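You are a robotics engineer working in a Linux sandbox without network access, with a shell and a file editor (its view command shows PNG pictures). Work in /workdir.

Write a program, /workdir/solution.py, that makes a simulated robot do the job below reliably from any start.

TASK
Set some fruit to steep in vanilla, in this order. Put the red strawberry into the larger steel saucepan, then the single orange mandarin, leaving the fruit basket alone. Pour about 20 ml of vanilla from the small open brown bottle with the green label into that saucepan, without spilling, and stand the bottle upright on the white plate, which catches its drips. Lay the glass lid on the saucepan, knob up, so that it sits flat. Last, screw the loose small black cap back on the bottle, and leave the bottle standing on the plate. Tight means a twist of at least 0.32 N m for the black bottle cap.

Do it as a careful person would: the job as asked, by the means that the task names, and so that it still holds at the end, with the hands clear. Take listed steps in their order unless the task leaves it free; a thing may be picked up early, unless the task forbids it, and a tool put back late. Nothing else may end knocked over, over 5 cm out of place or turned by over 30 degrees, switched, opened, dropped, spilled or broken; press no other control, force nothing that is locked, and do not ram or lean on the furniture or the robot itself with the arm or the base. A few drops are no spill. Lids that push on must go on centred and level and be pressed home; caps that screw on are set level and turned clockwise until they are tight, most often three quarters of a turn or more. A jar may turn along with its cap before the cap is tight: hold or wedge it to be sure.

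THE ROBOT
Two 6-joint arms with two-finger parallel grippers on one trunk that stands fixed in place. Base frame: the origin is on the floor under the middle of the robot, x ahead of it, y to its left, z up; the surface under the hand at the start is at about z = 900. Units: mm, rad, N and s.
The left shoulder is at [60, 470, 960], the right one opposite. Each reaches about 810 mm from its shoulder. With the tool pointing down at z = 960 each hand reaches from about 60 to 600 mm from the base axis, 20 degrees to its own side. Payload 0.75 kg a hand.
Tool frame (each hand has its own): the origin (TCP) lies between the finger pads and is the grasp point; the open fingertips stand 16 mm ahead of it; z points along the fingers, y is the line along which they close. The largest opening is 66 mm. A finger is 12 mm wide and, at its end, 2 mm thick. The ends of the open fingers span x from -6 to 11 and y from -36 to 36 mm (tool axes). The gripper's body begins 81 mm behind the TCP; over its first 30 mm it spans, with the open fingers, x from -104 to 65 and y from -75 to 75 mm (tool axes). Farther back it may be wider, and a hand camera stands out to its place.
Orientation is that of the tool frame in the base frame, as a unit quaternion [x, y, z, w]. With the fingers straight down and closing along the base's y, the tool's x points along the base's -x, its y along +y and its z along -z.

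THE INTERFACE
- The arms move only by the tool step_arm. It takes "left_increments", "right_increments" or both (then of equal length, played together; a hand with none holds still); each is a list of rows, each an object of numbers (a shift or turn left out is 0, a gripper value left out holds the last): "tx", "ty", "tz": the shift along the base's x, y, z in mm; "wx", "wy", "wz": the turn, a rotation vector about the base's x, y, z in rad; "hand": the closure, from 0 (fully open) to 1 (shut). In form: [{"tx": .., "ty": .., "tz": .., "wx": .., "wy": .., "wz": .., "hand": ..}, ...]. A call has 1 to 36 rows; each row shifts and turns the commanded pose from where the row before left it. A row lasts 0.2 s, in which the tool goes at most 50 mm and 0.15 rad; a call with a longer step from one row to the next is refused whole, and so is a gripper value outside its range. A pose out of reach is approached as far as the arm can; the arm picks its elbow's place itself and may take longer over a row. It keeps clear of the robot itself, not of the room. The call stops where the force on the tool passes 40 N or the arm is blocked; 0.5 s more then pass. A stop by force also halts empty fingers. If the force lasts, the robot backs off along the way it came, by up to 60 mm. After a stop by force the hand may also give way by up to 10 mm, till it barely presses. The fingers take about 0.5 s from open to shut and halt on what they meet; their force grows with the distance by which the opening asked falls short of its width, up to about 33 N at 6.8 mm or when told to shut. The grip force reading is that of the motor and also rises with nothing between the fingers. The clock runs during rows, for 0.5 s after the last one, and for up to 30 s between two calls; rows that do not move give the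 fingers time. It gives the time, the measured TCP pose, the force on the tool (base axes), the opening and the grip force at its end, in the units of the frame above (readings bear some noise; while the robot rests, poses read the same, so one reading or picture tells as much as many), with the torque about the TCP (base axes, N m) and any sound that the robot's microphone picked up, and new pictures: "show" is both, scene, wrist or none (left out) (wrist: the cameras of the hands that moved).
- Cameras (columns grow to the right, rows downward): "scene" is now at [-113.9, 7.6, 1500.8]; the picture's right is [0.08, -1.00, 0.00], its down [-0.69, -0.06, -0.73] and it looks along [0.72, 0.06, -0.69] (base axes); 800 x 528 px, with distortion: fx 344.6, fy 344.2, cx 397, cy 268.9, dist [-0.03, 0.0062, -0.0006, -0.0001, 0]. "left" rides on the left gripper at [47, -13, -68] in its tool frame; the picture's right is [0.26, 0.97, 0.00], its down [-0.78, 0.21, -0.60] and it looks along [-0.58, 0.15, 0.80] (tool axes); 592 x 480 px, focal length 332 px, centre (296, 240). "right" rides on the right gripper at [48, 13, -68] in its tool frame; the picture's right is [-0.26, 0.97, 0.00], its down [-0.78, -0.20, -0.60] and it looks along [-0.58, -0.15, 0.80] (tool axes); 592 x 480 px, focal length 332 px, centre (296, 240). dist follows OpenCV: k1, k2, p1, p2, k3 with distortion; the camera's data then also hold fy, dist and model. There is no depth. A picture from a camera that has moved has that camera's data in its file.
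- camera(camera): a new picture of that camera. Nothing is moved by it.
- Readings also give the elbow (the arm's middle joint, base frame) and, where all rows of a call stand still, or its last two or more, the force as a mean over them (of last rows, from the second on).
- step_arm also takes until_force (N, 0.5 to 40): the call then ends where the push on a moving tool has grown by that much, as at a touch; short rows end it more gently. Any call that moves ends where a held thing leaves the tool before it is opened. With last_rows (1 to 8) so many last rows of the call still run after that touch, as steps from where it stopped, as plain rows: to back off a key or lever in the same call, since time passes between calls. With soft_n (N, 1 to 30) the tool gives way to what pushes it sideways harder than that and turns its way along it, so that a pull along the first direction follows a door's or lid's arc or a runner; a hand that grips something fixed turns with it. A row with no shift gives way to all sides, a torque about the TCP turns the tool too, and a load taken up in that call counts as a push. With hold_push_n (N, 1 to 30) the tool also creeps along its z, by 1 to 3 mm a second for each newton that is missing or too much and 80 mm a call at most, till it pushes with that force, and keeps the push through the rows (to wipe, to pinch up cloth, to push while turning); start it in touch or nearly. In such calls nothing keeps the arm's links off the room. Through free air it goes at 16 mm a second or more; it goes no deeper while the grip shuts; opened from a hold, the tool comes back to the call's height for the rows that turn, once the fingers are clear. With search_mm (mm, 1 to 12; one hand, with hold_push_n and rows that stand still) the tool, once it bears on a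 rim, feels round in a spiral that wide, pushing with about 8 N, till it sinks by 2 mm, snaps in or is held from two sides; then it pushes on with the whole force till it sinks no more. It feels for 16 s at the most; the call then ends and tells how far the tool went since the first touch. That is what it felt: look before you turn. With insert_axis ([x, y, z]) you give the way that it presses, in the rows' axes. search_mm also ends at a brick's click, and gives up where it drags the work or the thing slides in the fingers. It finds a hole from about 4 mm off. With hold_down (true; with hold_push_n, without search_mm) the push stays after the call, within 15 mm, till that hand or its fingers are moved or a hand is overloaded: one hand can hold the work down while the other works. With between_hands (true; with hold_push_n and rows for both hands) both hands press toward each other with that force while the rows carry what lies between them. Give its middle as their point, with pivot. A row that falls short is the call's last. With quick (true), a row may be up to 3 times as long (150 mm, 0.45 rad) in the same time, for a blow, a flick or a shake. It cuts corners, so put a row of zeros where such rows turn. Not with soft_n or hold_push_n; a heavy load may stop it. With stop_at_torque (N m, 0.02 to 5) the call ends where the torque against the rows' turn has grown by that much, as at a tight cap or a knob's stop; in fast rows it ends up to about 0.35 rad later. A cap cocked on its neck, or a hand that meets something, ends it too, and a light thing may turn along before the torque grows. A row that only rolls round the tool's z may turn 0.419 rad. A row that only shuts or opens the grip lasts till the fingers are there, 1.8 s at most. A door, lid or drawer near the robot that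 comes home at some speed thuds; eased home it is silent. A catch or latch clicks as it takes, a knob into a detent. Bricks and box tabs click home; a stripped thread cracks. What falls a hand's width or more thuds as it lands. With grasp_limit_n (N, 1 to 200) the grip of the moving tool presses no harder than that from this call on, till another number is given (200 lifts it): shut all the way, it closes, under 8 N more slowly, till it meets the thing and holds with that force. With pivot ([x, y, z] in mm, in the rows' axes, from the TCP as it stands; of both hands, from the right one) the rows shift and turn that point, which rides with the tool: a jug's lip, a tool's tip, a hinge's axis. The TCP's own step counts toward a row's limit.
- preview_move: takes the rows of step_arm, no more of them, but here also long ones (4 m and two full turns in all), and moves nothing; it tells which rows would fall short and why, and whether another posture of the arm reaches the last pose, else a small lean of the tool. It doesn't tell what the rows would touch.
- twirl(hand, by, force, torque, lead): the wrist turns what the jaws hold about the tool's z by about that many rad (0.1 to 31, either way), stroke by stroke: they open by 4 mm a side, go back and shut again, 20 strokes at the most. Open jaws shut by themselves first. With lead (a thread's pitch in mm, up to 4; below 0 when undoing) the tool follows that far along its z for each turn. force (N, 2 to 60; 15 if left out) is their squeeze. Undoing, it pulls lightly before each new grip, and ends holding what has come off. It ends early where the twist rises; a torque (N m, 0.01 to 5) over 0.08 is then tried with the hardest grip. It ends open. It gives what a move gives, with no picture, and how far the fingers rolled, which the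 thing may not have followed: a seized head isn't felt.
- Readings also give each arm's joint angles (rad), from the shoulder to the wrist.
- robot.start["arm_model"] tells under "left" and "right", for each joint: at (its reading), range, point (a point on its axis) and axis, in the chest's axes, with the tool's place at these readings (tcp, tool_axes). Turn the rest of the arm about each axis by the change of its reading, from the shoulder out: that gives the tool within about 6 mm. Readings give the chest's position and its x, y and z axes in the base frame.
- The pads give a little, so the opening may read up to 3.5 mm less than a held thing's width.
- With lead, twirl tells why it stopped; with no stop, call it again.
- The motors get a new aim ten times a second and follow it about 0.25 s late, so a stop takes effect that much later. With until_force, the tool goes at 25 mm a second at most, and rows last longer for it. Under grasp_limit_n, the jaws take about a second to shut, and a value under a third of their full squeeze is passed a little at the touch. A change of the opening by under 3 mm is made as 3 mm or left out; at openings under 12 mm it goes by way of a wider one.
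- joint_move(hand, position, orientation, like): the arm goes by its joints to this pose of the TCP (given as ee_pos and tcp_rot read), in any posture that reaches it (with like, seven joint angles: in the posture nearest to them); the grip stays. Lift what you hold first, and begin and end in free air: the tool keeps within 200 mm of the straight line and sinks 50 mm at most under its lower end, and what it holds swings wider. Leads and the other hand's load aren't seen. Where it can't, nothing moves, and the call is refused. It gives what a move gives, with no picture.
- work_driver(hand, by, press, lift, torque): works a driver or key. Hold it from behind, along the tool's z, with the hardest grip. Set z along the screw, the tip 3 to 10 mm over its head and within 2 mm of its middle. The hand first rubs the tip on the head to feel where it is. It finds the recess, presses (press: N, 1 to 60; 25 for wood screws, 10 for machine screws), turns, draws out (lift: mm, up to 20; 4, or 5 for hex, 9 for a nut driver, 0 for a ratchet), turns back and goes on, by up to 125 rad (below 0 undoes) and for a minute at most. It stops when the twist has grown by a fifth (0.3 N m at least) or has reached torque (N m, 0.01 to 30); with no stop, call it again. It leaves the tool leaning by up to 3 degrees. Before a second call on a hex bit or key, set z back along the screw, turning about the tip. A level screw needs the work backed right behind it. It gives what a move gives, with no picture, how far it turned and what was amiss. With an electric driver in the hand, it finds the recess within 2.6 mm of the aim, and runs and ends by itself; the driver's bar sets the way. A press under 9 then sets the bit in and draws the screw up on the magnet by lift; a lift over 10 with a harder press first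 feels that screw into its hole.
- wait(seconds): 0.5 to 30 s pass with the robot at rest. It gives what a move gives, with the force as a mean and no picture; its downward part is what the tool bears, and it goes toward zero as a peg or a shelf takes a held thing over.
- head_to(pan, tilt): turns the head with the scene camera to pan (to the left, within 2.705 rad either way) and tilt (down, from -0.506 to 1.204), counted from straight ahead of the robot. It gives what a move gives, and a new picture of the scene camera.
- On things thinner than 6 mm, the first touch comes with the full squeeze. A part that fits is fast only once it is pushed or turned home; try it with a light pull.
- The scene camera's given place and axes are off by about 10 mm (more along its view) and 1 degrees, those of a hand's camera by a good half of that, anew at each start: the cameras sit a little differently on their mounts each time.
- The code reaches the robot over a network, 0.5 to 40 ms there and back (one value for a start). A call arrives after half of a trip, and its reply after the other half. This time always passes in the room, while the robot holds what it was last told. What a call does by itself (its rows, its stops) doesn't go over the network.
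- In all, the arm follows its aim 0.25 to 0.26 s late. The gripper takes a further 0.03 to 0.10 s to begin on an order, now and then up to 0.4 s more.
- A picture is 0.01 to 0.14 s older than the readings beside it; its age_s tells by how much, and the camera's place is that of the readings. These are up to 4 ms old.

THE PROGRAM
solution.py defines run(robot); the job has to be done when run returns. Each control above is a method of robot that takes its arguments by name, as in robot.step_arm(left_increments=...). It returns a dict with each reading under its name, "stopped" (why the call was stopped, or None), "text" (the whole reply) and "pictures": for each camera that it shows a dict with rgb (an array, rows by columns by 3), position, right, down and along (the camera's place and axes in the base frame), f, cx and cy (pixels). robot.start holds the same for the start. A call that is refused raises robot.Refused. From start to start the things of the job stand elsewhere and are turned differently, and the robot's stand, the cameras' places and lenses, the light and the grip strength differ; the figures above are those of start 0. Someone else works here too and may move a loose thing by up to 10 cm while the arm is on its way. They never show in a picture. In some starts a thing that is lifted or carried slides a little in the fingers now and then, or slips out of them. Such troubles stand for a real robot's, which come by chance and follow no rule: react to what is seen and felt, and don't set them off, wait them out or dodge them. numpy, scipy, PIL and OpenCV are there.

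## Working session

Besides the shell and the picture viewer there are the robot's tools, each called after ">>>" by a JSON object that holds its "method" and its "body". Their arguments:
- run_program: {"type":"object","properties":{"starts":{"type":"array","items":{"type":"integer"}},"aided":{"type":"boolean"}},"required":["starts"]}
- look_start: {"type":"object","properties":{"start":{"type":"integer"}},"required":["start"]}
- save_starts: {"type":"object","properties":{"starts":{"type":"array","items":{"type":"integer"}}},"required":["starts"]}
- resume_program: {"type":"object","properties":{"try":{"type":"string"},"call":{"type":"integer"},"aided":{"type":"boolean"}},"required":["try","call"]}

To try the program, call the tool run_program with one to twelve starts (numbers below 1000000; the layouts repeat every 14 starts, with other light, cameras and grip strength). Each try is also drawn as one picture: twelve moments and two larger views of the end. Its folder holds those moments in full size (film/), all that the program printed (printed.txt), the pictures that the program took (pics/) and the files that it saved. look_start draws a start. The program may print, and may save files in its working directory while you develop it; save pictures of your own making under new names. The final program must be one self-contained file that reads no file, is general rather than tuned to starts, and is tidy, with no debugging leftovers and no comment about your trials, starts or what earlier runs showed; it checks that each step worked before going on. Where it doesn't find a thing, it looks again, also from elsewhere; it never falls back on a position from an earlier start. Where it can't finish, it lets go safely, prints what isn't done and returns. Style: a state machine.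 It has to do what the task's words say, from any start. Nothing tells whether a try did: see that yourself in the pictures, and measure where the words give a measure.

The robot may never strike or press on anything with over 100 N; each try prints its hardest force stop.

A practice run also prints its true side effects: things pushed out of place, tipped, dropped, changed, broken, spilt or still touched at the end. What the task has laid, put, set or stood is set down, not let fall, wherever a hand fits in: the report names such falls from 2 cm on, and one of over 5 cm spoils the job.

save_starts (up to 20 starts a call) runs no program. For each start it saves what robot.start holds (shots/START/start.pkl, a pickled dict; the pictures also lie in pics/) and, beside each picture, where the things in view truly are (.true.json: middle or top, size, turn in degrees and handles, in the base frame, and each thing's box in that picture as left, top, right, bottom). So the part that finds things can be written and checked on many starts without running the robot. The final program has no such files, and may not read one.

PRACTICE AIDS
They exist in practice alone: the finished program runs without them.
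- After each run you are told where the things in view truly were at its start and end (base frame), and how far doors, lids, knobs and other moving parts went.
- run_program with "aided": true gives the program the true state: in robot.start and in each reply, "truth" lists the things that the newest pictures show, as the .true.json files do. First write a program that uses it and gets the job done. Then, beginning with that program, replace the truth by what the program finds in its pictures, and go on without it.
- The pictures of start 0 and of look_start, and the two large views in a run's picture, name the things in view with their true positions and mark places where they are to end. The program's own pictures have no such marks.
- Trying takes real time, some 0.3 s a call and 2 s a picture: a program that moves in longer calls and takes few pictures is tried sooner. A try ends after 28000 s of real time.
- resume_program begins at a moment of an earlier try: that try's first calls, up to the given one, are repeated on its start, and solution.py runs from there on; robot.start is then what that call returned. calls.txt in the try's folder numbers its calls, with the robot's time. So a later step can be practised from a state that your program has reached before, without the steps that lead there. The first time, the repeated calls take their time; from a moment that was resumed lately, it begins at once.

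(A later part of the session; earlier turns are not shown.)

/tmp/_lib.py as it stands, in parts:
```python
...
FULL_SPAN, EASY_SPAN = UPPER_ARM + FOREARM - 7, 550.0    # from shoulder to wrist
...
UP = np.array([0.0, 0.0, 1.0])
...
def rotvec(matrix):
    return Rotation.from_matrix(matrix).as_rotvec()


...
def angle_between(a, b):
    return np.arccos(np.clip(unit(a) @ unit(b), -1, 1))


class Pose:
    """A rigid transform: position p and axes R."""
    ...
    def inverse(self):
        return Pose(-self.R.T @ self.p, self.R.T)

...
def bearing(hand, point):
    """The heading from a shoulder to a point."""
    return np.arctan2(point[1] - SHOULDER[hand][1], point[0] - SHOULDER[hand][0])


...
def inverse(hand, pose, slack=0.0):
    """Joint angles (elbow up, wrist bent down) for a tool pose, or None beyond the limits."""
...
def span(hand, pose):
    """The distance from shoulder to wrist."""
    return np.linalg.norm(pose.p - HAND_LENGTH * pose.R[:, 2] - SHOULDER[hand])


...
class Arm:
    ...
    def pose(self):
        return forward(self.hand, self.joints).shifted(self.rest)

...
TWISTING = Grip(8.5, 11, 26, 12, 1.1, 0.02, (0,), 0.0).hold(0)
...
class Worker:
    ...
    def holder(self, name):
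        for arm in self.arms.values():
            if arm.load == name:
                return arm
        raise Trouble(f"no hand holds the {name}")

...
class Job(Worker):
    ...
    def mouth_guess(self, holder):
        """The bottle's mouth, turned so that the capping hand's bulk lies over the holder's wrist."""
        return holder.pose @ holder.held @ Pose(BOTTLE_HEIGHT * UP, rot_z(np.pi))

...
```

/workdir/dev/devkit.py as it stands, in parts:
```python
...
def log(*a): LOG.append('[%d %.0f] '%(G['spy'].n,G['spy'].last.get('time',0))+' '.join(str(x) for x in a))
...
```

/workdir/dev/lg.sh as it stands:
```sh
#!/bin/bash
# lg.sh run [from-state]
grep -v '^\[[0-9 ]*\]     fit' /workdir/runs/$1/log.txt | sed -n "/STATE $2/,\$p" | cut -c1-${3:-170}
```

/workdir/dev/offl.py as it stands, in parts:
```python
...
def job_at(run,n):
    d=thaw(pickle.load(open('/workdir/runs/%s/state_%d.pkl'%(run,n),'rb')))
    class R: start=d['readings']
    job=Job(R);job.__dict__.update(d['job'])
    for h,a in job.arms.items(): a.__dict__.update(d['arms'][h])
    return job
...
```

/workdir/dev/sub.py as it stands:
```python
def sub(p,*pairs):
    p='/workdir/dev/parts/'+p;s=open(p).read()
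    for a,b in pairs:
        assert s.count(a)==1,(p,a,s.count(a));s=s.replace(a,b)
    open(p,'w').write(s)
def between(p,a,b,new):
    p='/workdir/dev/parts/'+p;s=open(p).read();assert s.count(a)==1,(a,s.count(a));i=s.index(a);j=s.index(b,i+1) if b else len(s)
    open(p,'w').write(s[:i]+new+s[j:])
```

```bash
cd /workdir/dev; ./lg.sh 032_start19 pour 180 | grep -v 'keep\|glance' | head -90
```

```text
[151 239] STATE pour
[155 249]   sight pan [565.1  50.5 900. ] truth ([653.0, 42.0, 949.0], 0, -4.0) [1737]
[157 251]   hold bottle w46.8 [3.7 0.3 1.5] [-0.   0.4  0.1] 0.42 0.62 False ([595.0, -15.0, 1056.0], 9)
[157 251]   settled right [-0.1 -1.3 -2.3] [-0.4  0.2  0. ] 0
[161 260] TRUTH moved saucepan [653.0, 42.0, 949.0] [642.0, 60.0, 949.0] 0 tcp [array([ 592.3,  -17.3, 1069.8]), array([ 552.6,  140.7, 1165.6])]
[162 260] STATE stand_bottle
[164 267]   sight plate [369.6 -11.1 900. ] truth ([373.0, -12.0, 910.0], 0) [978]
[165 267]   sight cap [421.7  -7.1 906. ] truth ([425.0, -8.0, 914.0], 0) [1210]
[169 275]   hold bottle w46.8 [ 0.9  1.1 -1.6] [-0.1  2.8  1.4] 0.33 0.64 False ([356.0, -51.0, 980.0], 2)
[175 281]   settled right [-0.3 -0.9 -9.9] [-0.3  0.1 -0.5] 4
[176 283]   lowered bottle [ -1.    0.7 -10.5] [-1.2 -0.1  0.2]
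[179 286]   align bottle False [-2.  -0.9 -0.7] [ 0.2  0.1 -0.2] 0.94 1.00 ([353.0, -51.0, 968.0], 0)
[179 286] STATE take_lid
[184 295]   sight lid [378.1 231.7 900. ] truth ([383.0, 231.0, 929.0], 0) [1572]
[187 298]   align lid True [-0.2  0.1 -0. ] [0.1 0.2 0.2] 0.71 0.72 ([383.0, 231.0, 929.0], 0)
[189 301]   settled left [ 1.5 -1.4  0.2] [-0.2 -0.3 -0.3] 1
[191 302]   align lid True [ 0.6  0.  -0.2] [0. 0. 0.] 0.94 1.00 ([383.0, 231.0, 929.0], 0)
[194 305]   settled left [-0.8  0.2 -0.6] [-0.   0.3 -0. ] 3
[195 307]   took lid left w39.2 tilt 40 [-0.4  0.5  0.4] [-0.3  0.1  0.3]
[197 308]   hold lid w39.2 [ 0.5 -0.1 -0.6] [ 0.1  0.2 -0.1] 0.84 0.70 True ([381.0, 232.0, 945.0], 1)
[197 308] STATE lay_lid
[202 319]   sight pan [555.6  79.1 900. ] truth ([642.0, 60.0, 949.0], 0, -12.0) [1433]
[204 323]   lid seen [ -3.4  -0.4 102.9] [-0.1  0.7  0. ] 0.64 0.42 ([557.0, 77.0, 1032.0], 0)
[210 330]   settled left [-0.5  0.3 -2.9] [-0.   0.1  0. ] 4
[211 330]   lid seen [  0.9  -0.  101.4] [-0.5 -1.1  0. ] 0.57 0.41 ([561.0, 78.0, 1031.0], 1)
[212 332]   lowered lid [ 0.7 -0.6  0.7] [ 0.3  0.  -0.4]
[213 332]   lid seen [-0.3 -0.3 85.9] [-0.9  0.1  0. ] 0.73 0.46 ([560.0, 77.0, 1015.0], 0)
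[216 336]   lid seen [-0.3 -0.3 86.4] [-0.6  0.6  0. ] 0.79 0.62 ([560.0, 77.0, 1015.0], 0)
[216 336] STATE take_cap
[219 346]   sight cap [421.9  -6.4 906. ] truth ([425.0, -9.0, 914.0], 0) [1039]
[222 349]   align cap True [ 1.1 -0.9 -3. ] [-0.3  0.1 -0. ] 1.00 1.00 ([425.0, -9.0, 914.0], 0)
[223 350]   settled right [ 1.2 -0.4  2.2] [ 0.3 -0.4 -0.2] 0
[225 352]   align cap True [-1.  -0.1 -0.8] [-0.   0.1  0. ] 1.00 1.00 ([425.0, -9.0, 914.0], 0)
[226 353]   settled right [ 0.1 -0.5  0.1] [0.3 0.  0.1] 1
[227 357] TRUTH moved black bottle cap [425.0, -9.0, 914.0] [425.0, -10.0, 918.0] 0 tcp [array([421.2,  -7.1, 924.3]), array([ 352.7,  424.4, 1169.2])]
[227 357]   took cap right w26.0 tilt 8 [-0.6  1.2 -4.1] [0.1 0.2 0.3]
[229 358]   hold cap w26.0 [-1.9 -0.5 -4. ] [-0.  -0.1  0. ] 1.00 0.57 True ([426.0, -8.0, 937.0], 0)
[229 358] STATE hold_bottle
[232 367]   sight plate [369.5 -11.9 900. ] truth ([373.0, -13.0, 910.0], 0) [1034]
[234 368]   sight bottle [349.9 -50.7 906. ] truth ([353.0, -52.0, 968.0], 0) [924]
[236 374]   align bottle False [-1.9  1.6 -4.4] [0.4 0.5 0.2] 1.06 0.71 ([353.0, -52.0, 968.0], 0)
[238 376]   settled left [ 1.   1.3 -0.3] [-0.5 -0.1  0.1] 1
[240 378]   align bottle False [1.7 1.2 1.9] [ 0.  -0.4  0.1] 0.98 0.81 ([353.0, -52.0, 968.0], 0)
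[242 380]   settled left [-0.5  0.6  0.2] [ 0.  -0.   0.3] 2
[243 381]   took bottle left w48.0 tilt 75 [-1.   1.4 -1.6] [ 0.4  0.2 -0.1]
[244 381]   hold bottle w48.0 [0.1 0.6 0.4] [-0.  -0.2  0.1] 0.80 0.69 False ([353.0, -52.0, 968.0], 0)
[245 382]   settled left [ 0.1 -0.8  3.6] [-0.5 -0.1  0.1] 0
[246 384]   shifted [348.1 -44.  906.2] [348.2 -43.4 906. ]
[246 384] STATE seat_cap
[251 394]   mouth [ 349.2  -45.3 1030.1] [ 0.7 -1.2  0.4] 0.44 2.00 ([352.0, -46.0, 968.0], 0)
[252 394]   hold cap w25.6 [ 3.5  0.2 -6.9] [ 0.  -0.1  0. ] 0.36 0.54 True ([340.0, -64.0, 1070.0], 0)
[252 394] TROUBLE seat_cap the right arm cannot reach [ 349.  -48. 1061.]
[252 394] STATE recover
[253 395] STATE seat_cap
[257 398]   mouth [ 348.6  -45.5 1029.6] [-0.1 -0.4  0.6] 0.58 2.00 ([352.0, -46.0, 968.0], 0)
[258 398]   hold cap w25.6 [ 2.3  0.6 -4.8] [-0.1 -0.4  0. ] 0.40 0.54 True ([340.0, -63.0, 1071.0], 0)
[258 398] TROUBLE seat_cap the right arm cannot reach [ 349.  -48. 1061.]
[258 398] STATE recover
[259 400] STATE seat_cap
[263 403]   mouth [ 349.2  -45.6 1030.5] [ 0.4 -0.4  1.9] 0.46 2.00 ([352.0, -46.0, 968.0], 0)
[264 403]   hold cap w25.6 [-0.5  1.5 -3.9] [-0. -0.  0.] 0.25 0.52 True ([340.0, -62.0, 1067.0], 0)
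[264 403] TROUBLE seat_cap the right arm cannot reach [ 349.  -48. 1061.]
[264 403] STATE recover
[265 404] STATE seat_cap
[269 407]   mouth [ 348.9  -45.8 1030.2] [ 0.2 -0.3  1.3] 0.56 2.00 ([352.0, -46.0, 968.0], 0)
[270 407]   hold cap w25.6 [ 3.5  3.6 -7.4] [-0.  -0.4  0. ] 0.54 0.52 True ([340.0, -62.0, 1069.0], 0)
[270 407] TROUBLE seat_cap the right arm cannot reach [ 351.  -46. 1059.]
[270 407] STATE recover
[271 409] STATE seat_cap
[275 412]   mouth [ 349.1  -46.  1030.8] [ 0.4 -0.4  1.6] 0.47 2.00 ([352.0, -47.0, 968.0], 0)
[276 412]   hold cap w25.6 [-0.8  1.1 -3.3] [-0.  -0.1  0. ] 0.29 0.52 True ([338.0, -63.0, 1065.0], 0)
[276 412] TROUBLE seat_cap the right arm cannot reach [ 351.  -47. 1059.]
[276 412] STATE recover
[277 414] STATE seat_cap
[281 417]   mouth [ 348.8  -46.1 1029.8] [ 0.1 -0.5  0.5] 0.54 2.00 ([352.0, -47.0, 968.0], 0)
[282 417]   hold cap w25.6 [0.5 1.9 2.6] [-0.  0.  0.] 0.33 0.59 True ([339.0, -62.0, 1074.0], 1)
[282 417] TROUBLE seat_cap the right arm cannot reach [ 350.  -47. 1058.]
[285 427]   hold cap w25.6 [ 0.4  0.1 -1.1] [-0.  -0.2  0. ] 0.73 0.57 True ([361.0, 3.0, 976.0], 7)
[291 431]   settled right [ -4.6   4.4 -52.2] [-4.   3.3 -2.5] 4
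[292 433]   lowered cap [ -5.4   3.9 -57.9] [-5.3  4.1 -2.5]
[293 434] TRUTH moved side plate [373.0, -13.0, 910.0] [369.0, -17.0, 910.0] 0 tcp [array([357. ,   3.8, 982.3]), array([342.6, -46.5, 972.7])]
[293 434] TRUTH moved black bottle cap [362.0, 3.0, 974.0] [365.0, 3.0, 914.0] 0 tcp [array([357. ,   3.8, 982.3]), array([342.6, -46.5, 972.7])]
[294 436] STOP stopped in row 6 (right hand): the force on the tool passed its limit at 40 N (the readings are spans [597, 525]
```

```bash
cd /workdir/dev; cat e21.py; sed -n 150,163p ../runs/032_start19/calls.txt | cut -c1-200; cat v.py; ./lg.sh 032_start19 take_bottle 180 | head -14; ls ../runs/032_start19/film; cat ../runs/032_start19/printed.txt | tail -20
```

```text
def body(job,spy):
    def dose(self,arm,watcher,way): self.done.add('poured');self.tip(arm,way,60,30)
    Job.dose=dose
    states(job)
150 239.3 s step_arm
151 239.3 s camera
152 239.4 s camera
153 243.1 s step_arm
154 248.8 s step_arm
155 248.8 s camera
156 250.9 s step_arm
157 250.9 s camera
158 254.5 s step_arm
159 255.4 s step_arm
160 257.4 s wait
161 260.5 s step_arm
162 260.5 s camera
163 266.9 s step_arm
from lib import *
import sys
def draw(p,outline,pose,im=None,col=(255,0,255),gamma=0.6):
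    if im is None: im=(255*(p.rgb/255.)**gamma).astype(np.uint8)
    for n,pts,_,_ in outline(pose.local(p.pose.p)):
        for q in p.project(pose.place(pts)):
            if np.all(np.abs(q)<2000): cv2.circle(im,tuple(int(round(v)) for v in q),1,col,-1)
    return im
def show(k):
    p=k[1]
    if k[0]=='sight' and k[3] is not None: im=draw(p,KINDS[k[2]].outline,Pose(k[3]))
    elif k[0]=='fit': im=draw(p,mouth_outline if k[2]=='mouth' else KINDS[k[2]].outline,k[3])
    elif k[0]=='hold': p=copy.copy(p);p.pose=k[3];im=draw(p,KINDS[k[2]].outline,k[4])
    else: im=(255*(p.rgb/255.)**0.6).astype(np.uint8)
    im=cv2.resize(im,(592,480));cv2.putText(im,'%s %s'%(k[0],k[-1] if isinstance(k[-1],int) else ''),(5,20),0,0.7,(255,255,0),2);return im
if __name__=='__main__':
    ims=[]
    for a in sys.argv[3:]:
        run,ns=a.split(':');K=loadkeep(glob.glob('/workdir/runs/%s*/keep.pkl'%run)[0])
        for n in ns.split(','):
            ims+=[show(k) for k in K if (k[0]==n if n.isalpha() else isinstance(k[-1],int) and k[-1]==int(n))][:(9 if n.isalpha() else 1)]
    save(tile(ims,int(sys.argv[1]),float(sys.argv[2])))
[136 217] STATE take_bottle
[139 225]   sight bottle [ 458.3 -252.6  900. ] truth ([460.0, -255.0, 962.0], 0) [2120]
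[140 225]   pour options [(np.float64(3.4), 'right', -1, np.float64(-1.4)), (np.float64(3.5), 'right', 1, np.float64(1.4)), (np.float64(11.3), 'left', -1, np.float64(-1.6)), (np.fl
[142 230]   align bottle True [ 0.1 -0.7 -0.3] [-0.1  0.1  0. ] 0.97 0.70 ([460.0, -255.0, 962.0], 0)
[145 234]   settled right [-3.5  1.3  1.4] [0.2 0.2 0.4] 2
[147 235]   align bottle True [ 0.1  0.1 -0.1] [-0.1  0.   0. ] 0.94 0.75 ([460.0, -255.0, 962.0], 0)
[148 236]   settled right [ 0.2 -0.9 -0.1] [-0.1  0.3 -0.4] 1
[149 238]   took bottle right w46.4 tilt 70 [-0.3 -0.2 -0.3] [-0.   0.3 -0.3]
[151 239]   hold bottle w46.8 [ 0.8  1.5 -2.7] [-0.   4.7  2.1] 0.34 0.66 True ([459.0, -257.0, 962.0], 0)
[151 239] STATE pour
[155 249]   sight pan [565.1  50.5 900. ] truth ([653.0, 42.0, 949.0], 0, -4.0) [1737]
[157 251]   hold bottle w46.8 [3.7 0.3 1.5] [-0.   0.4  0.1] 0.42 0.62 False ([595.0, -15.0, 1056.0], 9)
[157 251]   settled right [-0.1 -1.3 -2.3] [-0.4  0.2  0. ] 0
[161 260] TRUTH moved saucepan [653.0, 42.0, 949.0] [642.0, 60.0, 949.0] 0 tcp [array([ 592.3,  -17.3, 1069.8]), array([ 552.6,  140.7, 1165.6])]
00_0s.png
01_26s.png
02_72s.png
03_100s.png
04_120s.png
05_143s.png
06_177s.png
07_207s.png
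08_239s.png
09_308s.png
10_367s.png
11_450s.png
seat_cap: the right arm cannot reach [ 349.  -48. 1061.]
seat_cap: the right arm cannot reach [ 349.  -48. 1061.]
seat_cap: the right arm cannot reach [ 349.  -48. 1061.]
seat_cap: the right arm cannot reach [ 351.  -46. 1059.]
seat_cap: the right arm cannot reach [ 351.  -47. 1059.]
seat_cap: the right arm cannot reach [ 350.  -47. 1058.]
Not done: screw the cap on; leave the bottle on the plate.
sim 450 s, real 556 s
```

```bash
cd /workdir/dev; cat parts/40_things.py
```

```text
# ----------------------------------------------------------------------------------------------
# The things of the job: their shapes, and how they are found in pictures
# ----------------------------------------------------------------------------------------------

# A thing's frame has its origin in the middle of its underside.
PAN_INSIDE, PAN_RIM, PAN_HEIGHT, PAN_FLOOR = 82.0, 89.2, 92.7, 4.0
PLATE_WELL, PLATE_RIM, PLATE_HEIGHT, PLATE_FLOOR = 66.0, 100.0, 20.4, 6.0
LID_RIM, LID_RIM_HEIGHT, KNOB_RADIUS, KNOB_HEIGHT = 89.9, 10.7, 21.0, 52.0
LID_SEAT = PAN_HEIGHT - 5.5     # how high the lid's underside lies when it is on the pan
BOTTLE_RADIUS, BOTTLE_HEIGHT, LABEL = 24.7, 123.5, (10.0, 65.5)
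CAP_RADIUS, CAP_HEIGHT = 13.5, 16.0
LID_GLASS, MOUTH_OUTSIDE, MOUTH_INSIDE = 78.8, 10.0, 8.5
KNOB_PROFILE = ((0, 31.2), (11.8, 31.2), (8.8, 41.4), (12, 44.5), (19.1, 47), (20.3, 49), (20.8, 53.6),
                (19.3, 56.7), (12.3, 58.6), (0, 58.6))
BOTTLE_PROFILE = ((0, 0), (22.5, 0), (24.7, 3), (24.7, 68), (23.5, 75), (21.5, 80.3), (16.5, 85.8),
                  (11.1, 90.7), (10.2, 95), (11.6, 107.2), (9.9, 111), (9.9, 123.5), (0, 123.5))
CAP_PROFILE = ((0, 0), (13.5, 0), (13.5, 14.8), (12.3, 16), (0, 16))
FRUIT = ("strawberry", "mandarin")
SMALL = FRUIT + ("bottle", "cap")
SEARCH_LOW, SEARCH_HIGH = np.array([220.0, -520.0]), np.array([780.0, 600.0])


def tone(picture, name):
    """Channels that are the higher, the more a pixel is bright, dark or warm; or all three colours."""
    if name not in picture.tones:
        r, g, b = cv2.split(cv2.GaussianBlur(picture.rgb.astype(np.float32), (0, 0), 0.6))
        picture.tones[name] = {"bright": lambda: [np.sqrt(r + g + b) / 14],
                               "dark": lambda: [np.sqrt(r + g + b) / -14],
                               "warm": lambda: [4 * (r - b) / (r + b + 300)],
                               "any": lambda: [np.sqrt(channel) / 8 for channel in (r, g, b)]}[name]()
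    return picture.tones[name]


def coloured(picture, name):
    r, g, b = cv2.split(cv2.GaussianBlur(picture.rgb.astype(np.float32), (0, 0), 1.5))
    if name == "red":
        return (r > 1.55 * g + 6) & (r > 1.55 * b + 6) & (g - b < 0.2 * (r - b))
    if name == "orange":
        return (r > 1.6 * b + 30) & (g - b > 0.2 * (r - b)) & (g - b < 0.75 * (r - b))
    return (g > 1.25 * r + 5) & (b > 1.1 * r + 2) & (b < 1.15 * g)


# An outline is a list of edges: the tone that is high inside, and points with their tangents and
# outward directions.

def radials(angles):
    return np.c_[np.cos(angles), np.sin(angles), 0 * angles]


def arc(name, radius, z, angles, outward=None):
    radial = radials(angles)
    outward = radial if outward is None else np.tile(outward, (len(angles), 1))
    return name, radius * radial + z * UP, np.cross(UP, radial), outward


def silhouette(name, profile, eye, spacing):
    """The edge, as seen from the eye, of a turned body with these corners (radius, z) from below up."""
    radius, z = np.transpose(profile)
    dr, dz = np.diff(radius), np.diff(z)
    facing, distance = np.arctan2(eye[1], eye[0]), np.hypot(eye[0], eye[1])
    halves = np.arccos(np.clip((dz * radius[:-1] + dr * (eye[2] - z[:-1])) / (dz * distance + 1e-9), -1, 1))
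    normals = unit(np.c_[dz, -dr])
    rows = []    # angle, radius, z, the tangent's radial, round and upward parts, the normal's two

    def shares(length):
        count = int(length / spacing + 0.5)
        return (np.arange(count) + 0.5) / max(count, 1)
    for k, half in enumerate(halves):
        if 0 < half < np.pi:
            rows += [(half, radius[k] + s * dr[k], z[k] + s * dz[k], dr[k], 0, dz[k], *normals[k])
                     for s in shares(np.hypot(dr[k], dz[k]))]
        if k:
            turn = halves[k - 1] - half
            rows += [(half + s * turn, radius[k], z[k], 0, 1, 0, *(normals[k] + normals[k - 1]))
                     for s in shares(abs(turn) * radius[k])]
    rows = np.tile(np.reshape(rows, (-1, 8)), (2, 1))
    radial = radials(facing + rows[:, 0] * np.repeat([1, -1], len(rows) // 2))
    points = rows[:, 1:2] * radial + rows[:, 2:3] * UP
    tangents = unit(rows[:, 3:4] * radial + rows[:, 4:5] * np.cross(UP, radial) + rows[:, 5:6] * UP)
    levels = np.arange(z[0] + 0.5, z[-1], 2)
    share = (levels - points[:, 2:]) / (eye[2] - points[:, 2:] + 1e-6)
    passing = np.linalg.norm(points[:, None, :2] + share[..., None] * (eye - points)[:, None, :2], axis=2)
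    free = np.all(passing > np.interp(levels, z, radius) - 0.4, 1)
    return name, points[free], tangents[free], (rows[:, 6:7] * radial + rows[:, 7:8] * UP)[free]


FULL_CIRCLE = np.linspace(0, 2 * np.pi, 120, endpoint=False)


def ring_outline(radius, z):
    return lambda eye: [arc("bright", radius, z, FULL_CIRCLE)]


def lid_outline(eye):
    """From above its steel ring, from close by its knob."""
    edges = []
    if eye[2] > 110:
        edges += [arc("bright", LID_RIM, LID_RIM_HEIGHT, FULL_CIRCLE), 
                  arc("any", LID_GLASS, LID_RIM_HEIGHT, FULL_CIRCLE[::2])]
    if np.linalg.norm(eye) < 330 or not edges:
        edges.append(silhouette("any", KNOB_PROFILE, eye, 3))
    return edges


def ball_outline(radius, half_height, middle):
    axes = np.array([radius, radius, half_height])

    def outline(eye):
        toward = (eye - middle * UP) / axes
        u = unit(np.cross(toward, [1.0, 0.1, 0.0]))
        angles = np.linspace(0, 2 * np.pi, 48, endpoint=False)[:, None]
        radial = np.cos(angles) * u + np.sin(angles) * np.cross(unit(toward), u)
        share = 1 / max(toward @ toward, 1.1)
        rim = share * toward + np.sqrt(1 - share) * radial
        return [("warm", rim * axes + middle * UP, unit(np.cross(toward, radial) * axes), radial)]
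    return outline


def bottle_outline(eye):
    half = np.arccos(min(BOTTLE_RADIUS / (np.hypot(eye[0], eye[1]) + 1e-6), 1))
    front = np.arctan2(eye[1], eye[0]) + half * np.linspace(-0.85, 0.85, int(10 * half))
    return [silhouette("any", BOTTLE_PROFILE, eye, 4),
            arc("bright", BOTTLE_RADIUS, LABEL[1], front, UP), arc("bright", BOTTLE_RADIUS, LABEL[0], front, -UP)]


def mouth_outline(_):
    return [arc("any", radius, 0, FULL_CIRCLE[::3]) for radius in (MOUTH_OUTSIDE, MOUTH_INSIDE)]


def cap_outline(eye):
    return [silhouette("dark", CAP_PROFILE, eye, 2.5)]


def probes(pictures, outline, pose):
    """For each edge in view: picture, tone, points, pixels, normals and pixels per mm; and how many
    whole outlines' worth that is."""
    found, visible = [], 0.0
    for picture in pictures:
        edges = outline(pose.local(picture.pose.p))
        for name, points, tangents, outwards in edges:
            uv, along, out = (picture.project(pose.place(points + 0.1 * d)) for d in (0, tangents, outwards))
            normals = (along - uv)[:, ::-1] * [1, -1]
            normals /= np.linalg.norm(normals, axis=1, keepdims=True) + 1e-9
            normals *= np.where(((out - uv) * normals).sum(1, keepdims=True) < 0, 1, -1)
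            depth = picture.pose.local(pose.place(points))[:, 2]
            shown = picture.shows(uv, 4) & (depth > 25)
            if shown.any():
                visible += shown.sum() / sum(len(edge[1]) for edge in edges)
                found.append((picture, name, points[shown], uv[shown], normals[shown],
                              picture.f / np.median(depth[shown])))
    return found, visible


def best_match(edges, guess, basis):
    """The step, among the likely ones, that lays the edges on the most contrast."""
    tables, slopes, pitches = [], [], []
    for picture, name, points, uv, normals, scale in edges:
        slope = np.transpose([((picture.project(guess.nudged(0.01 * column).place(points)) - uv) * normals).sum(1)
                              for column in basis.T]) * 100
        pitch = max(np.linalg.norm(slope, axis=1).max() / 20, 0.5)
        table = np.maximum(slopes_across(tone(picture, name), uv, normals, pitch * np.arange(-60, 61)), 0)
        table = (table / (table + 0.05)).astype(np.float32)
        tables.append(cv2.GaussianBlur(table, (13, 1), 1.6) - cv2.blur(table, (31, 1)))
        slopes.append(slope / pitch)
    table, slope = np.vstack(tables), np.vstack(slopes)
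    _, strengths, directions = np.linalg.svd(slope, full_matrices=False)
    ranges = [np.linspace(-2.5, 2.5, 2 * int(1.2 * strength / np.sqrt(len(slope))) + 1) * (strength**2 > len(slope))
              for strength in strengths[:3]]
    steps = np.stack(np.meshgrid(*ranges), -1).reshape(-1, len(ranges)) @ directions[:3]
    steps = steps[(steps**2).sum(1) < 8]
    columns = np.clip(np.round(steps @ slope.T).astype(int) + 60, 0, 120)
    return steps[np.argmax(table[np.arange(len(table)), columns].mean(1) - 0.003 * (steps**2).sum(1))]


def fit_outline(pictures, outline, guess, basis, slack=0.5):
    """Moves an outline onto the pictures' edges. The basis' columns are its likely shifts and turns.

    Returns the pose, the share of the visible outline that lies on edges, and how many whole
    outlines' worth was visible.
    """
    def misfit(x):
        pose = guess.nudged(basis @ x)
        return np.concatenate([((picture.project(pose.place(points)) - found) * normals).sum(1) / noise
                               for picture, points, found, normals, noise in seen] + [x])

    edges, visible = probes(pictures, outline, guess)
    if sum(len(edge[2]) for edge in edges) < 10:
        return guess, 0.0, visible
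    step = best_match(edges, guess, basis)
    for reach in (2.5, 2.0):
        edges, visible = probes(pictures, outline, guess.nudged(basis @ step))
        seen = []
        for picture, name, points, uv, normals, scale in edges:
            offset, slope = strongest_edges(tone(picture, name), uv, normals, max(2 * reach * slack * scale, reach))
            good = slope > 0.035
            seen.append((picture, points[good], (uv + offset[:, None] * normals)[good], normals[good],
                         np.hypot(0.5, scale * slack)))
        if sum(len(edge[1]) for edge in seen) < 10:
            return guess, 0.0, visible
        step = least_squares(misfit, step, loss="cauchy", max_nfev=8).x
    fitting = np.sum(np.abs(misfit(step)[:-len(step)]) < 1.1)
    return guess.nudged(basis @ step), fitting / sum(len(edge[2]) for edge in edges), visible


def sliding(spread):
    """The basis of a thing that may stand elsewhere on its floor."""
    return spread * np.eye(6)[:, :2]


def about(basis, pivot, origin):
    """A basis of shifts and turns of the pivot, as those of the origin."""
    return np.vstack([basis[:3] + np.cross(basis[3:].T, origin - pivot).T, basis[3:]])


def blob_guesses(colour, height, area):
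    """Places under patches of a colour that have about the right size."""
    def guesses(pictures, floor):
        found = []
        for picture in pictures:
            mask = cv2.morphologyEx((coloured(picture, colour) & picture.clear).astype(np.uint8),
                                    cv2.MORPH_CLOSE, np.ones((7, 7), np.uint8))
            _, _, stats, middles = cv2.connectedComponentsWithStats(mask)
            for pixels, uv in zip(stats[1:, 4], middles[1:]):
                point = picture.on_level(uv, floor + height)
                share = pixels * (picture.pose.local(point)[2] / picture.f) ** 2 / area
                if pixels > 25 and 0.12 < share < 2.5:
                    if colour == "teal":
                        point = point + 18 * unit(at_height(point - picture.pose.p, 0))
                    found.append((abs(np.log(share)), at_height(point, floor)))
        return [point for _, point in sorted(found, key=lambda entry: entry[0])]
    return guesses


def ring_guesses(name, radius, height):
    """Places where the pictures, laid flat at the ring's height, show a circle of its size."""
    pitch = min(2.5, radius / 9)
    size = ((SEARCH_HIGH - SEARCH_LOW) / pitch).astype(int)
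    y, x = np.mgrid[-int(radius / pitch) - 3:int(radius / pitch) + 4,
                    -int(radius / pitch) - 3:int(radius / pitch) + 4].astype(np.float32) + 1e-3
    ring = np.exp(-0.5 * (np.hypot(x, y) - radius / pitch) ** 2)
    ring /= ring.sum()

    def guesses(pictures, floor):
        votes, voters = 0.0, 0.3
        for picture in pictures:
            view = floor + height, SEARCH_LOW, size, pitch
            flat = picture.from_above(tone(picture, name)[0], *view)
            valid = cv2.erode(picture.from_above(picture.clear.astype(np.float32), *view), np.ones((3, 3)))
            rows, columns = np.indices(flat.shape)
            points = np.stack([columns * pitch + SEARCH_LOW[0], rows * pitch + SEARCH_LOW[1],
                               np.full(flat.shape, floor + height)], -1)
            valid = ((valid > 0.99) & (picture.pose.local(points)[..., 2] > 10)).astype(np.float32)
            gy, gx = np.gradient(cv2.GaussianBlur(flat, (0, 0), 0.7))
            weight = valid / (np.hypot(gx, gy) + 0.08)
            votes = votes - sum(cv2.filter2D(g * weight, -1, ring * d / np.hypot(x, y),
                                             borderType=cv2.BORDER_CONSTANT) for g, d in ((gx, x), (gy, y)))
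            voters = voters + cv2.filter2D(valid, -1, ring, borderType=cv2.BORDER_CONSTANT)
        score = (votes / voters).astype(np.float32)
        peaks = np.argwhere((score == cv2.dilate(score, np.ones((15, 15)))) & (score > 0.08))
        peaks = peaks[np.argsort(-score[tuple(peaks.T)])]
        return [at_height(peak[::-1] * pitch + SEARCH_LOW, floor) for peak in peaks]
    return guesses


class Kind:
    """How a thing looks, and the columns (radius, height) that it fills."""

    def __init__(self, guesses, outline, slack, columns, colour=None, share=0.0):
        self.guesses, self.outline, self.slack, self.columns = guesses, outline, slack, columns
        self.colour, self.share = colour, share
        self.middle = np.vstack([edge[1] for edge in outline(np.array([500.0, 0, 500]))])[:, 2].mean()

    def shows_colour(self, picture, pose):
        points = np.vstack([edge[1] for edge in self.outline(pose.local(picture.pose.p))])
        inside = picture.clear & ~picture.hiding(pose.place(points)).clear
        return inside.sum() > 30 and coloured(picture, self.colour)[inside].mean() > self.share

    def fit(self, pictures, guess, basis):
        """Like fit_outline; the colour of a thing that has one counts for it or against it."""
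        pose, support, visible = fit_outline(pictures, self.outline, guess, basis, self.slack)
        if self.colour:
            support += 0.15 if any(self.shows_colour(picture, pose) for picture in pictures) else -0.15
        return pose, support, visible


KINDS = {
    "plate": Kind(ring_guesses("bright", PLATE_RIM, PLATE_HEIGHT), ring_outline(PLATE_RIM, PLATE_HEIGHT),
                  0.6, []),
    "pan": Kind(ring_guesses("bright", PAN_RIM, PAN_HEIGHT), ring_outline(PAN_RIM, PAN_HEIGHT), 0.6,
                [(PAN_RIM, PAN_HEIGHT)]),
    "lid": Kind(ring_guesses("bright", LID_RIM, LID_RIM_HEIGHT), lid_outline, 0.5,
                [(LID_RIM, 16), (60, 30), (KNOB_RADIUS, 58)]),
    "strawberry": Kind(blob_guesses("red", 20, 1250), ball_outline(18.3, 22, 18.5), 1.8, [(22, 44)], "red", 0.4),
    "mandarin": Kind(blob_guesses("orange", 23, 2800), ball_outline(32, 27.5, 22.5), 1.5, [(31, 46)], "orange", 0.4),
    "bottle": Kind(blob_guesses("teal", 34, 1100), bottle_outline, 0.5,
                   [(BOTTLE_RADIUS, 85), (13, BOTTLE_HEIGHT)], "teal", 0.02),
    "cap": Kind(ring_guesses("dark", CAP_RADIUS + 1, CAP_HEIGHT - 5), cap_outline, 0.4,
                [(CAP_RADIUS, CAP_HEIGHT)]),
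}


def find(name, pictures, floor=COUNTER, near=None, within=140, least=0.45):
    """The place of a thing that stands on the floor, or None where the pictures do not show it."""
    kind = KINDS[name]
    tried, best = [], (max(least, 0.45), None)

    def guesses():
        if near is not None:
            yield at_height(near, floor)
        yield from kind.guesses(pictures, floor)
    for guess in guesses():
        if (np.any(guess[:2] < SEARCH_LOW) or np.any(guess[:2] > SEARCH_HIGH)
                or near is not None and flat_distance(guess, near) > within
                or any(flat_distance(guess, other) < 10 for other in tried)):
            continue
        pose, support, visible = kind.fit(pictures, Pose(guess), sliding(6))
        note("fit", name, guess, pose, support, visible)
        if support > 0.75 and visible > 0.14 and near is not None and flat_distance(pose.p, near) < 5:
            return pose.p
        tried.append(pose.p if support > 0.6 else np.zeros(3))
        best = max(best, (support * min(visible / 0.6, 1), pose.p), key=lambda option: option[0])
        if len(tried) > 4:
            break
    return best[1]


def true_scale(pictures):
    """By how much the pictures' common frame must grow for the steel rings to have their known size."""
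    ratios = []
    for name in ("pan", "lid"):
        place = find(name, pictures)
        for picture in pictures if place is not None else ():
            toward = np.r_[unit(picture.pose.p - place), 0, 0, 0]
            pose, support, visible = fit_outline([picture], KINDS[name].outline, Pose(place),
                                                 np.c_[sliding(1.5), 3 * toward])
            if support > 0.6 and visible > 0.75:
                ratios.append((picture.pose.p[2] - pose.p[2]) / (picture.pose.p[2] - COUNTER))
    return np.clip(np.median(ratios), 0.985, 1.015) if ratios else 1.0
```

```bash
cd /workdir/dev; python v.py 3 0.8 032_start19:147,151,157,169,155,162 2>&1 | tail -3
```

```text
(no output)
```

View /tmp/a.png

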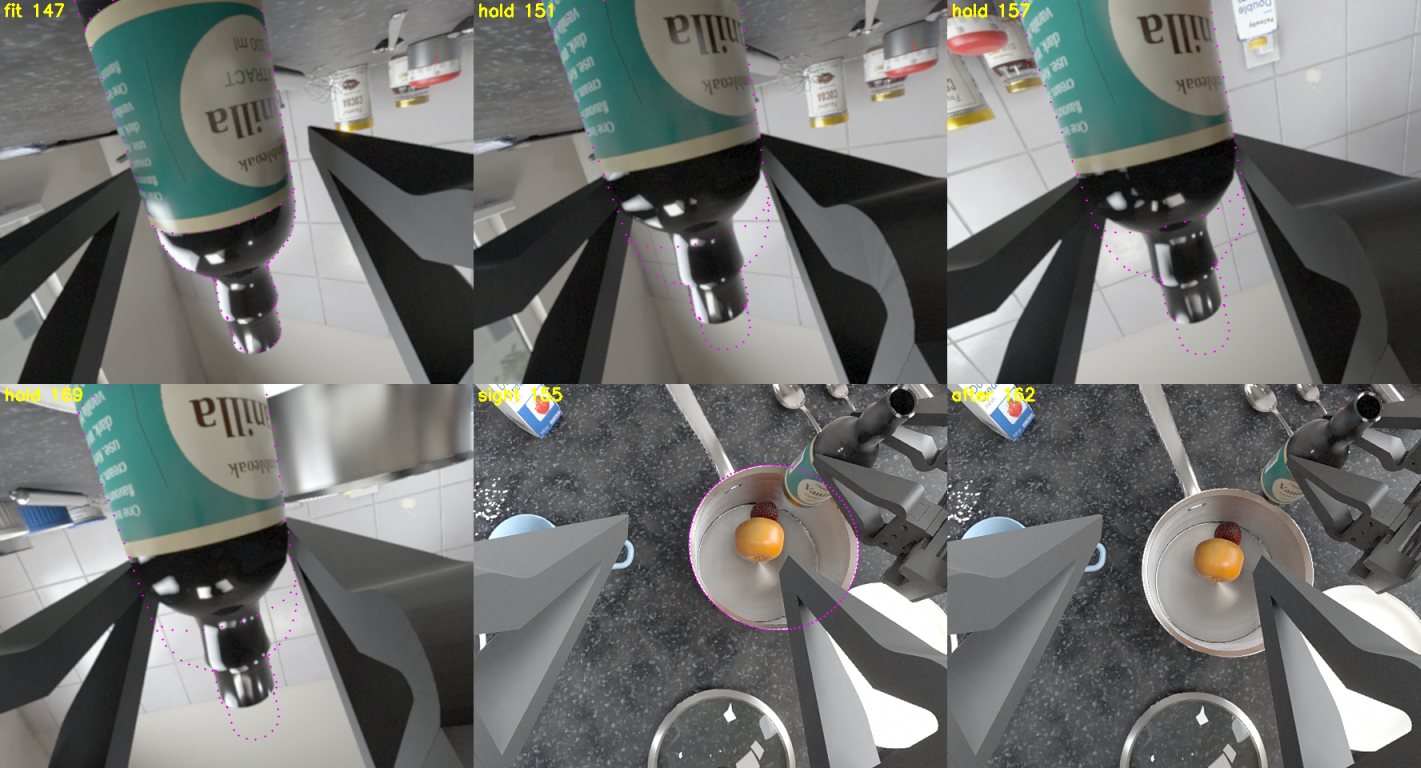

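```bash
cd /workdir/dev; cat offl.py; cat lib.py; cat parts/10_geometry.py | sed -n 1,152p
```

```text
from lib import *
def thaw(x):
    if isinstance(x,tuple) and len(x)==3 and isinstance(x[0],str) and x[0]=='@':
        c=globals()[x[1]];o=c.__new__(c);o.__dict__.update(thaw(x[2]));return o
    return {k:thaw(v) for k,v in x.items()} if isinstance(x,dict) else x
def job_at(run,n):
    d=thaw(pickle.load(open('/workdir/runs/%s/state_%d.pkl'%(run,n),'rb')))
    class R: start=d['readings']
    job=Job(R);job.__dict__.update(d['job'])
    for h,a in job.arms.items(): a.__dict__.update(d['arms'][h])
    return job
def tl(p): return round(np.degrees(angle_between(p.R[:,2],-UP)))
import glob,pickle,time,os
_src=''.join(open(f).read() for f in sorted(glob.glob('/workdir/dev/parts/*.py')))
open('/tmp/_lib.py','w').write(_src)
exec(compile(_src,'/tmp/_lib.py','exec'))
def note(*a): pass
np.set_printoptions(precision=2,suppress=True,linewidth=200)
def save(rgb,path='/tmp/a.png'): cv2.imwrite(path,np.ascontiguousarray(rgb[...,::-1]))
def tile(ims,cols,scale=1.0):
    ims=list(ims)
    while len(ims)%cols: ims.append(np.zeros_like(ims[0]))
    im=np.vstack([np.hstack(ims[k:k+cols]) for k in range(0,len(ims),cols)])
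    return cv2.resize(im,None,fx=scale,fy=scale,interpolation=cv2.INTER_AREA if scale<1 else cv2.INTER_CUBIC)
def loadkeep(path):
    out=[]
    for k in pickle.load(open(path,'rb')):
        row=[]
        for x in k:
            if isinstance(x,dict) and 'rgb' in x and 'pose' in x:
                p=Picture.__new__(Picture);p.__dict__.update(x);p.pose=Pose(*x['pose']);p.tones={};p.grey=cv2.cvtColor(p.rgb,cv2.COLOR_RGB2GRAY).astype(np.float32);p.clear=np.unpackbits(x['clear'])[:p.grey.size].reshape(p.grey.shape)>0;x=p
            elif isinstance(x,tuple) and len(x)==2 and getattr(x[1],'shape',0)==(3,3): x=Pose(*x)
            row.append(x)
        out.append(row)
    return out
TN={'pan':'saucepan','plate':'side plate','lid':'saucepan lid','strawberry':'strawberry','mandarin':'mandarin','bottle':'vanilla extract bottle','cap':'black bottle cap'}
def overlay(p,outline,pose,r,size=260,z=25,img=None,gamma=0.7):
    c=pose.place([0,0,z]);uv=p.project(c);k=size/2/(r*p.f/max(p.pose.local(c)[2],30))
    M=np.array([[k,0,size/2-k*uv[0]],[0,k,size/2-k*uv[1]]])
    im=cv2.warpAffine(p.rgb if img is None else img,M,(size,size),flags=cv2.INTER_CUBIC);im=(255*(im/255.)**gamma).astype(np.uint8)
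    for n,pts,_,_ in outline(pose.local(p.pose.p)):
        for q in p.project(pose.place(pts))*k+M[:,2]:
            if np.all(np.abs(q)<2000): cv2.circle(im,tuple(int(round(v)) for v in q),1,(255,0,255),-1)
    return im
def tonergb(p,n): return np.repeat(np.clip(tone(p,n)*100+60,0,255).astype(np.uint8)[...,None],3,2)
import copy

import cv2
import numpy as np
from scipy.ndimage import map_coordinates
from scipy.optimize import least_squares
from scipy.spatial import cKDTree
from scipy.spatial.transform import Rotation

# ----------------------------------------------------------------------------------------------
# Geometry and kinematics (mm, rad)
# ----------------------------------------------------------------------------------------------

HANDS = ("right", "left")
INWARD = {"right": 1.0, "left": -1.0}
OTHER = {"right": "left", "left": "right"}
SHOULDER = {"right": np.array([60.0, -470.0, 960.0]), "left": np.array([60.0, 470.0, 960.0])}
UPPER_ARM, FOREARM, HAND_LENGTH, UPPER_BEND = 305.9, 300.0, 199.7, 0.1965
JOINT_LOW = np.array([-3.0, -1.75, 0.42, -3.0, -1.78, -3.02])
JOINT_HIGH = np.array([3.0, 1.17, 3.0, 3.0, 2.16, 3.02])
FULL_SPAN, EASY_SPAN = UPPER_ARM + FOREARM - 7, 550.0    # from shoulder to wrist
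MAX_OPENING = 66.0
COUNTER = 900.0
UP = np.array([0.0, 0.0, 1.0])


class Trouble(Exception):
    """A step did not work."""


def unit(v):
    return v / np.linalg.norm(v, axis=-1, keepdims=True)


def rot(vector):
    return Rotation.from_rotvec(vector).as_matrix()


def rotvec(matrix):
    return Rotation.from_matrix(matrix).as_rotvec()


def rot_y(a):
    return np.array([[np.cos(a), 0, np.sin(a)], [0, 1, 0], [-np.sin(a), 0, np.cos(a)]])


def rot_z(a):
    return np.array([[np.cos(a), -np.sin(a), 0], [np.sin(a), np.cos(a), 0], [0, 0, 1]])


def heading(a):
    return np.array([np.cos(a), np.sin(a), 0.0])


def at_height(point, z):
    return np.array([point[0], point[1], z], float)


def flat_distance(a, b):
    return np.linalg.norm(np.asarray(a)[..., :2] - np.asarray(b)[..., :2], axis=-1)


def angle_between(a, b):
    return np.arccos(np.clip(unit(a) @ unit(b), -1, 1))


class Pose:
    """A rigid transform: position p and axes R."""

    def __init__(self, p=(0.0, 0.0, 0.0), R=np.eye(3)):
        self.p, self.R = np.array(p, float), np.array(R, float)

    def __matmul__(self, other):
        return Pose(self.p + self.R @ other.p, self.R @ other.R)

    def inverse(self):
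        return Pose(-self.R.T @ self.p, self.R.T)

    def place(self, points):
        return np.asarray(points, float) @ self.R.T + self.p

    def local(self, points):
        return (np.asarray(points, float) - self.p) @ self.R

    def shifted(self, offset):
        return Pose(self.p + offset, self.R)

    def nudged(self, step):
        """Shifted by step[:3] and turned about its own origin by step[3:]."""
        return Pose(self.p + step[:3], rot(step[3:]) @ self.R)

    def turned(self, vector, pivot):
        return Pose(pivot + rot(vector) @ (self.p - pivot), rot(vector) @ self.R)

    def step_to(self, other):
        return np.r_[other.p - self.p, rotvec(other.R @ self.R.T)]


def tool_axes(yaw, tilt, roll=0.0):
    """Fingers down, leaning forward by tilt toward the heading yaw, rolled about themselves."""
    return rot_z(yaw) @ rot_y(np.pi - tilt) @ rot_z(roll)


def bearing(hand, point):
    """The heading from a shoulder to a point."""
    return np.arctan2(point[1] - SHOULDER[hand][1], point[0] - SHOULDER[hand][0])


def polar_pose(hand, yaw, radius, z, tilt, roll=0.0):
    return Pose(at_height(SHOULDER[hand] + radius * heading(yaw), z), tool_axes(yaw, tilt, roll))


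def arm_chain(hand, q):
    """Elbow, wrist and tool pose at the joint angles q."""
    elbow = SHOULDER[hand] + UPPER_ARM * (rot_z(q[0]) @ rot_y(q[1] + UPPER_BEND))[:, 2]
    forearm = rot_z(q[0]) @ rot_y(q[1] + q[2])
    wrist = elbow + FOREARM * forearm[:, 2]
    axes = forearm @ rot_z(q[3]) @ rot_y(q[4]) @ rot_z(q[5])
    return elbow, wrist, Pose(wrist + HAND_LENGTH * axes[:, 2], axes)


def forward(hand, q):
    return arm_chain(hand, q)[2]


def inverse(hand, pose, slack=0.0):
    """Joint angles (elbow up, wrist bent down) for a tool pose, or None beyond the limits."""
    wrist = pose.p - HAND_LENGTH * pose.R[:, 2] - SHOULDER[hand]
    length = np.linalg.norm(wrist)
    if not 100 < length < UPPER_ARM + FOREARM:
        return None
    yaw = np.arctan2(wrist[1], wrist[0])
    lean = np.arctan2(np.hypot(wrist[0], wrist[1]), wrist[2])
    upper = lean - np.arccos((UPPER_ARM**2 + length**2 - FOREARM**2) / (2 * UPPER_ARM * length))
    fore = lean + np.arccos((FOREARM**2 + length**2 - UPPER_ARM**2) / (2 * FOREARM * length))
    W = (rot_z(yaw) @ rot_y(fore)).T @ pose.R
    q = np.array([yaw, upper - UPPER_BEND, fore - upper + UPPER_BEND, np.arctan2(W[1, 2], W[0, 2]),
                  np.arccos(np.clip(W[2, 2], -1, 1)), np.arctan2(W[2, 1], -W[2, 0])])
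    margin = slack * np.array([0.03, 0.03, 0.15, 0.03, 0.03, 0.03])
    return q if np.all((q > JOINT_LOW - margin) & (q < JOINT_HIGH + margin)) else None


def span(hand, pose):
    """The distance from shoulder to wrist."""
    return np.linalg.norm(pose.p - HAND_LENGTH * pose.R[:, 2] - SHOULDER[hand])


def read_joints(reply, hand):
    q = np.array(reply[hand + "_joint angles"], float)[[0, 1, 3, 4, 5, 6]]
    return q * np.where([1, 0, 0, 1, 0, 1], INWARD[hand], 1.0)
```

```bash
cd /workdir/dev; cat > t40.py <<'E'
from offl import *
job=job_at('032_start19',246)
c,h=job.holder('cap'),job.holder('bottle')
m=job.mouth_guess(h)
print('mouth',m.p,np.degrees(rotvec(m.R)),'bearing',np.degrees(bearing(c.hand,m.p)))
print('held',c.held.p,np.degrees(angle_between(c.held.R[:,2],-UP)))
for ht in (10,5,0,-13):
    t=m@Pose(ht*UP)@c.held.inverse();print(ht,t.p,span(c.hand,t),inverse(c.hand,t,1.0))
print(span(c.hand,m@TWISTING.inverse()),FULL_SPAN)
print(h.pose.p,np.degrees(np.arctan2(h.pose.R[1,2],h.pose.R[0,2])))
E
python t40.py; cat t29.py
```

```text
mouth [ 348.51  -44.07 1029.7 ] [  0.26  -0.01 179.26] bearing 55.88810528118258
held [ 0.88 -0.5  18.43] 8.114583213112311
10 [ 350.31  -44.66 1058.07] 607.5611740107144 None
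5 [ 350.29  -44.66 1053.07] 605.136513004171 [ 0.93  0.82  0.3   0.14  2.1  -2.13]
0 [ 350.28  -44.66 1048.07] 602.743576138657 [ 0.93  0.78  0.4   0.13  2.04 -2.14]
-13 [ 350.24  -44.66 1035.07] 596.6731337264132 [ 0.93  0.73  0.55  0.13  1.95 -2.16]
590.2988605984547 598.9
[343.2  -44.4  973.71] -0.7957317851036836
from lib import *
from t8 import rooms,tl
for k,r in rooms():
    for n in r.places: r.places[n][0]+=3
    d=plan_drawing(r,r.places['pan'],10)
    if d: r.places['pan']=d[1]
    for n in FRUIT: r.places[n]=r.places['pan']+[-25,20,4]
    o=[]
    held=GRIPS['bottle'].hold(np.radians(70));opts=[]
    for hand in HANDS:
        for side in (-1,1):
            p=plan_pouring(r,hand,held,side)
            if p:
                g=plan_grasp(r,hand,'bottle',forearm_roll(hand,p.upright));opts.append((p.cost+(g.cost if g else 10),hand,side,p,g))
    c,hand,side,p,g=min(opts,key=lambda o:o[0]);o.append('pour %s %d %.1f'%(hand,side,c))
    s=plan_standing(r,hand,held,forearm_roll(hand,p.upright));r.places['bottle']=s.place;o.append('stand %.1f %s'%(s.cost,(s.place-r.places['plate'])[:2].round()))
    r.places['lid']=r.places['pan']+LID_SEAT*UP
    for capper in HANDS:
        g=plan_grasp(r,capper,'cap');b,lean=capping_place(r,capper)
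        if g and b:
            s=plan_stance(with_thing(r,'cap',None),OTHER[capper],'bottle',r.places['bottle'],STEADYING,onward=[b.p,r.places['plate']+6*UP])
            o.append('cap %s %.1f lean %.2f hold %s'%(capper,g.cost,lean,s and '%.1f turn %.2f'%(s.cost,s.yaw-bearing(s.hand,s.place))))
    print(k,' | '.join(o))
```

```bash
cd /workdir/runs; python - <<'E'
import glob,re,numpy as np
for d in sorted(glob.glob('0[23]*_start*')):
    try: L=open(d+'/log.txt').read()
    except: continue
    if 'drew' not in L: continue
    m=re.findall(r'sight pan \[\s*([-\d.]+)\s+([-\d.]+)\s+[\d. ]+\] truth \(\[([-\d.]+), ([-\d.]+), [\d.]+\], \d+, ([-\d.]+)',L)
    m=np.array(m,float)
    print(d,L.count('drew'),'body',np.round(np.hypot(*(m[:,:2]-m[0,:2]).T)),'mid',np.round(np.hypot(*(m[:,2:4]-m[0,2:4]).T)),'yaw',m[:,4]-m[0,4])
E
cd ../dev; cat t25.py; cat t27.py; cat ed.sh
```

```text
029_start9 1 body [ 0.  1. 28.] mid [ 0.  0. 26.] yaw [0. 0. 6.]
030_start3 1 body [ 0.  0. 36. 36.] mid [ 0.  0. 35. 35.] yaw [ 0.  0. -5. -5.]
030_start7 1 body [ 0.  0. 51. 40.] mid [ 0.  0. 53. 38.] yaw [ 0.  0. -1. -7.]
031_start14 1 body [ 0.  0. 42. 40. 40. 40. 40. 40.] mid [ 0.  0. 40. 38. 38. 38. 38. 38.] yaw [ 0.  0. -5. -4. -4. -4. -4. -4.]
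031_start22 1 body [ 0.  0. 44. 45. 45. 45.] mid [ 0.  0. 42. 42. 42. 42.] yaw [0. 0. 5. 5. 5. 5.]
032_start18 1 body [ 0.  1. 40. 40. 40.] mid [ 0.  0. 38. 38. 38.] yaw [ 0.  0. -4. -4. -4.]
032_start19 1 body [ 0.  0. 41. 44. 68.] mid [ 0.  0. 40. 42. 59.] yaw [  0.   0.  -4.  -4. -12.]
from lib import *
from t8 import rooms,tl
for k,r in rooms():
    for n in r.places: r.places[n][0]+=3
    d=plan_drawing(r,r.places["pan"],10);o=''
    if d:
        h,g=d;s=plan_rim_pinch(r,h,g)
        o='%s %.0f tilt %s turn %.2f span %.0f'%(h,flat_distance(g,r.places['pan']),tl(s.down),s.yaw-bearing(h,g),span(h,s.up));r.places['pan']=g
    f=[]
    for n in FRUIT:
        for h in HANDS:
            t=time.time();D=plan_descent(r,h,n,GRIPS[n].hold(0).place(GRIPS[n].height*UP));g=plan_grasp(r,h,n);f.append('%s%s %s/%s'%(n[0],h[0],D and '%.0f@%d'%(D.fall,tl(D.poses[-1])),g and '%.1f'%g.cost))
        r.places[n]=r.places['pan']+[-25,20,4]
    print(k,o,*f,'%.1f'%(time.time()-t))
from lib import *
from t8 import rooms,tl
R=dict(rooms())
room=Room();room.places=dict(R[5].places)
for d in (600,640,660,670,680,690,720,760):
    pan=room.places['pan']=at_height(SHOULDER['left']+d*heading(-0.67),900)
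    for n in FRUIT:
        c=GRIPS[n].hold(0).place(GRIPS[n].height*UP);t=time.time();D=plan_descent(room,'left',n,c);t=time.time()-t
        print(d,n[0],'%.0f %.1fs'%(D.fall,t),[(round(span('left',p)),tl(p),round((p.place(c)-pan)@heading(-0.67))) for p in D.poses[::-1]],round((D.poses[-1].place(c)-pan)@heading(0.9)))
#!/bin/bash
python -c "
import sys;sys.path.insert(0,'/workdir/dev')
from sub import *
exec(sys.stdin.read())"
```

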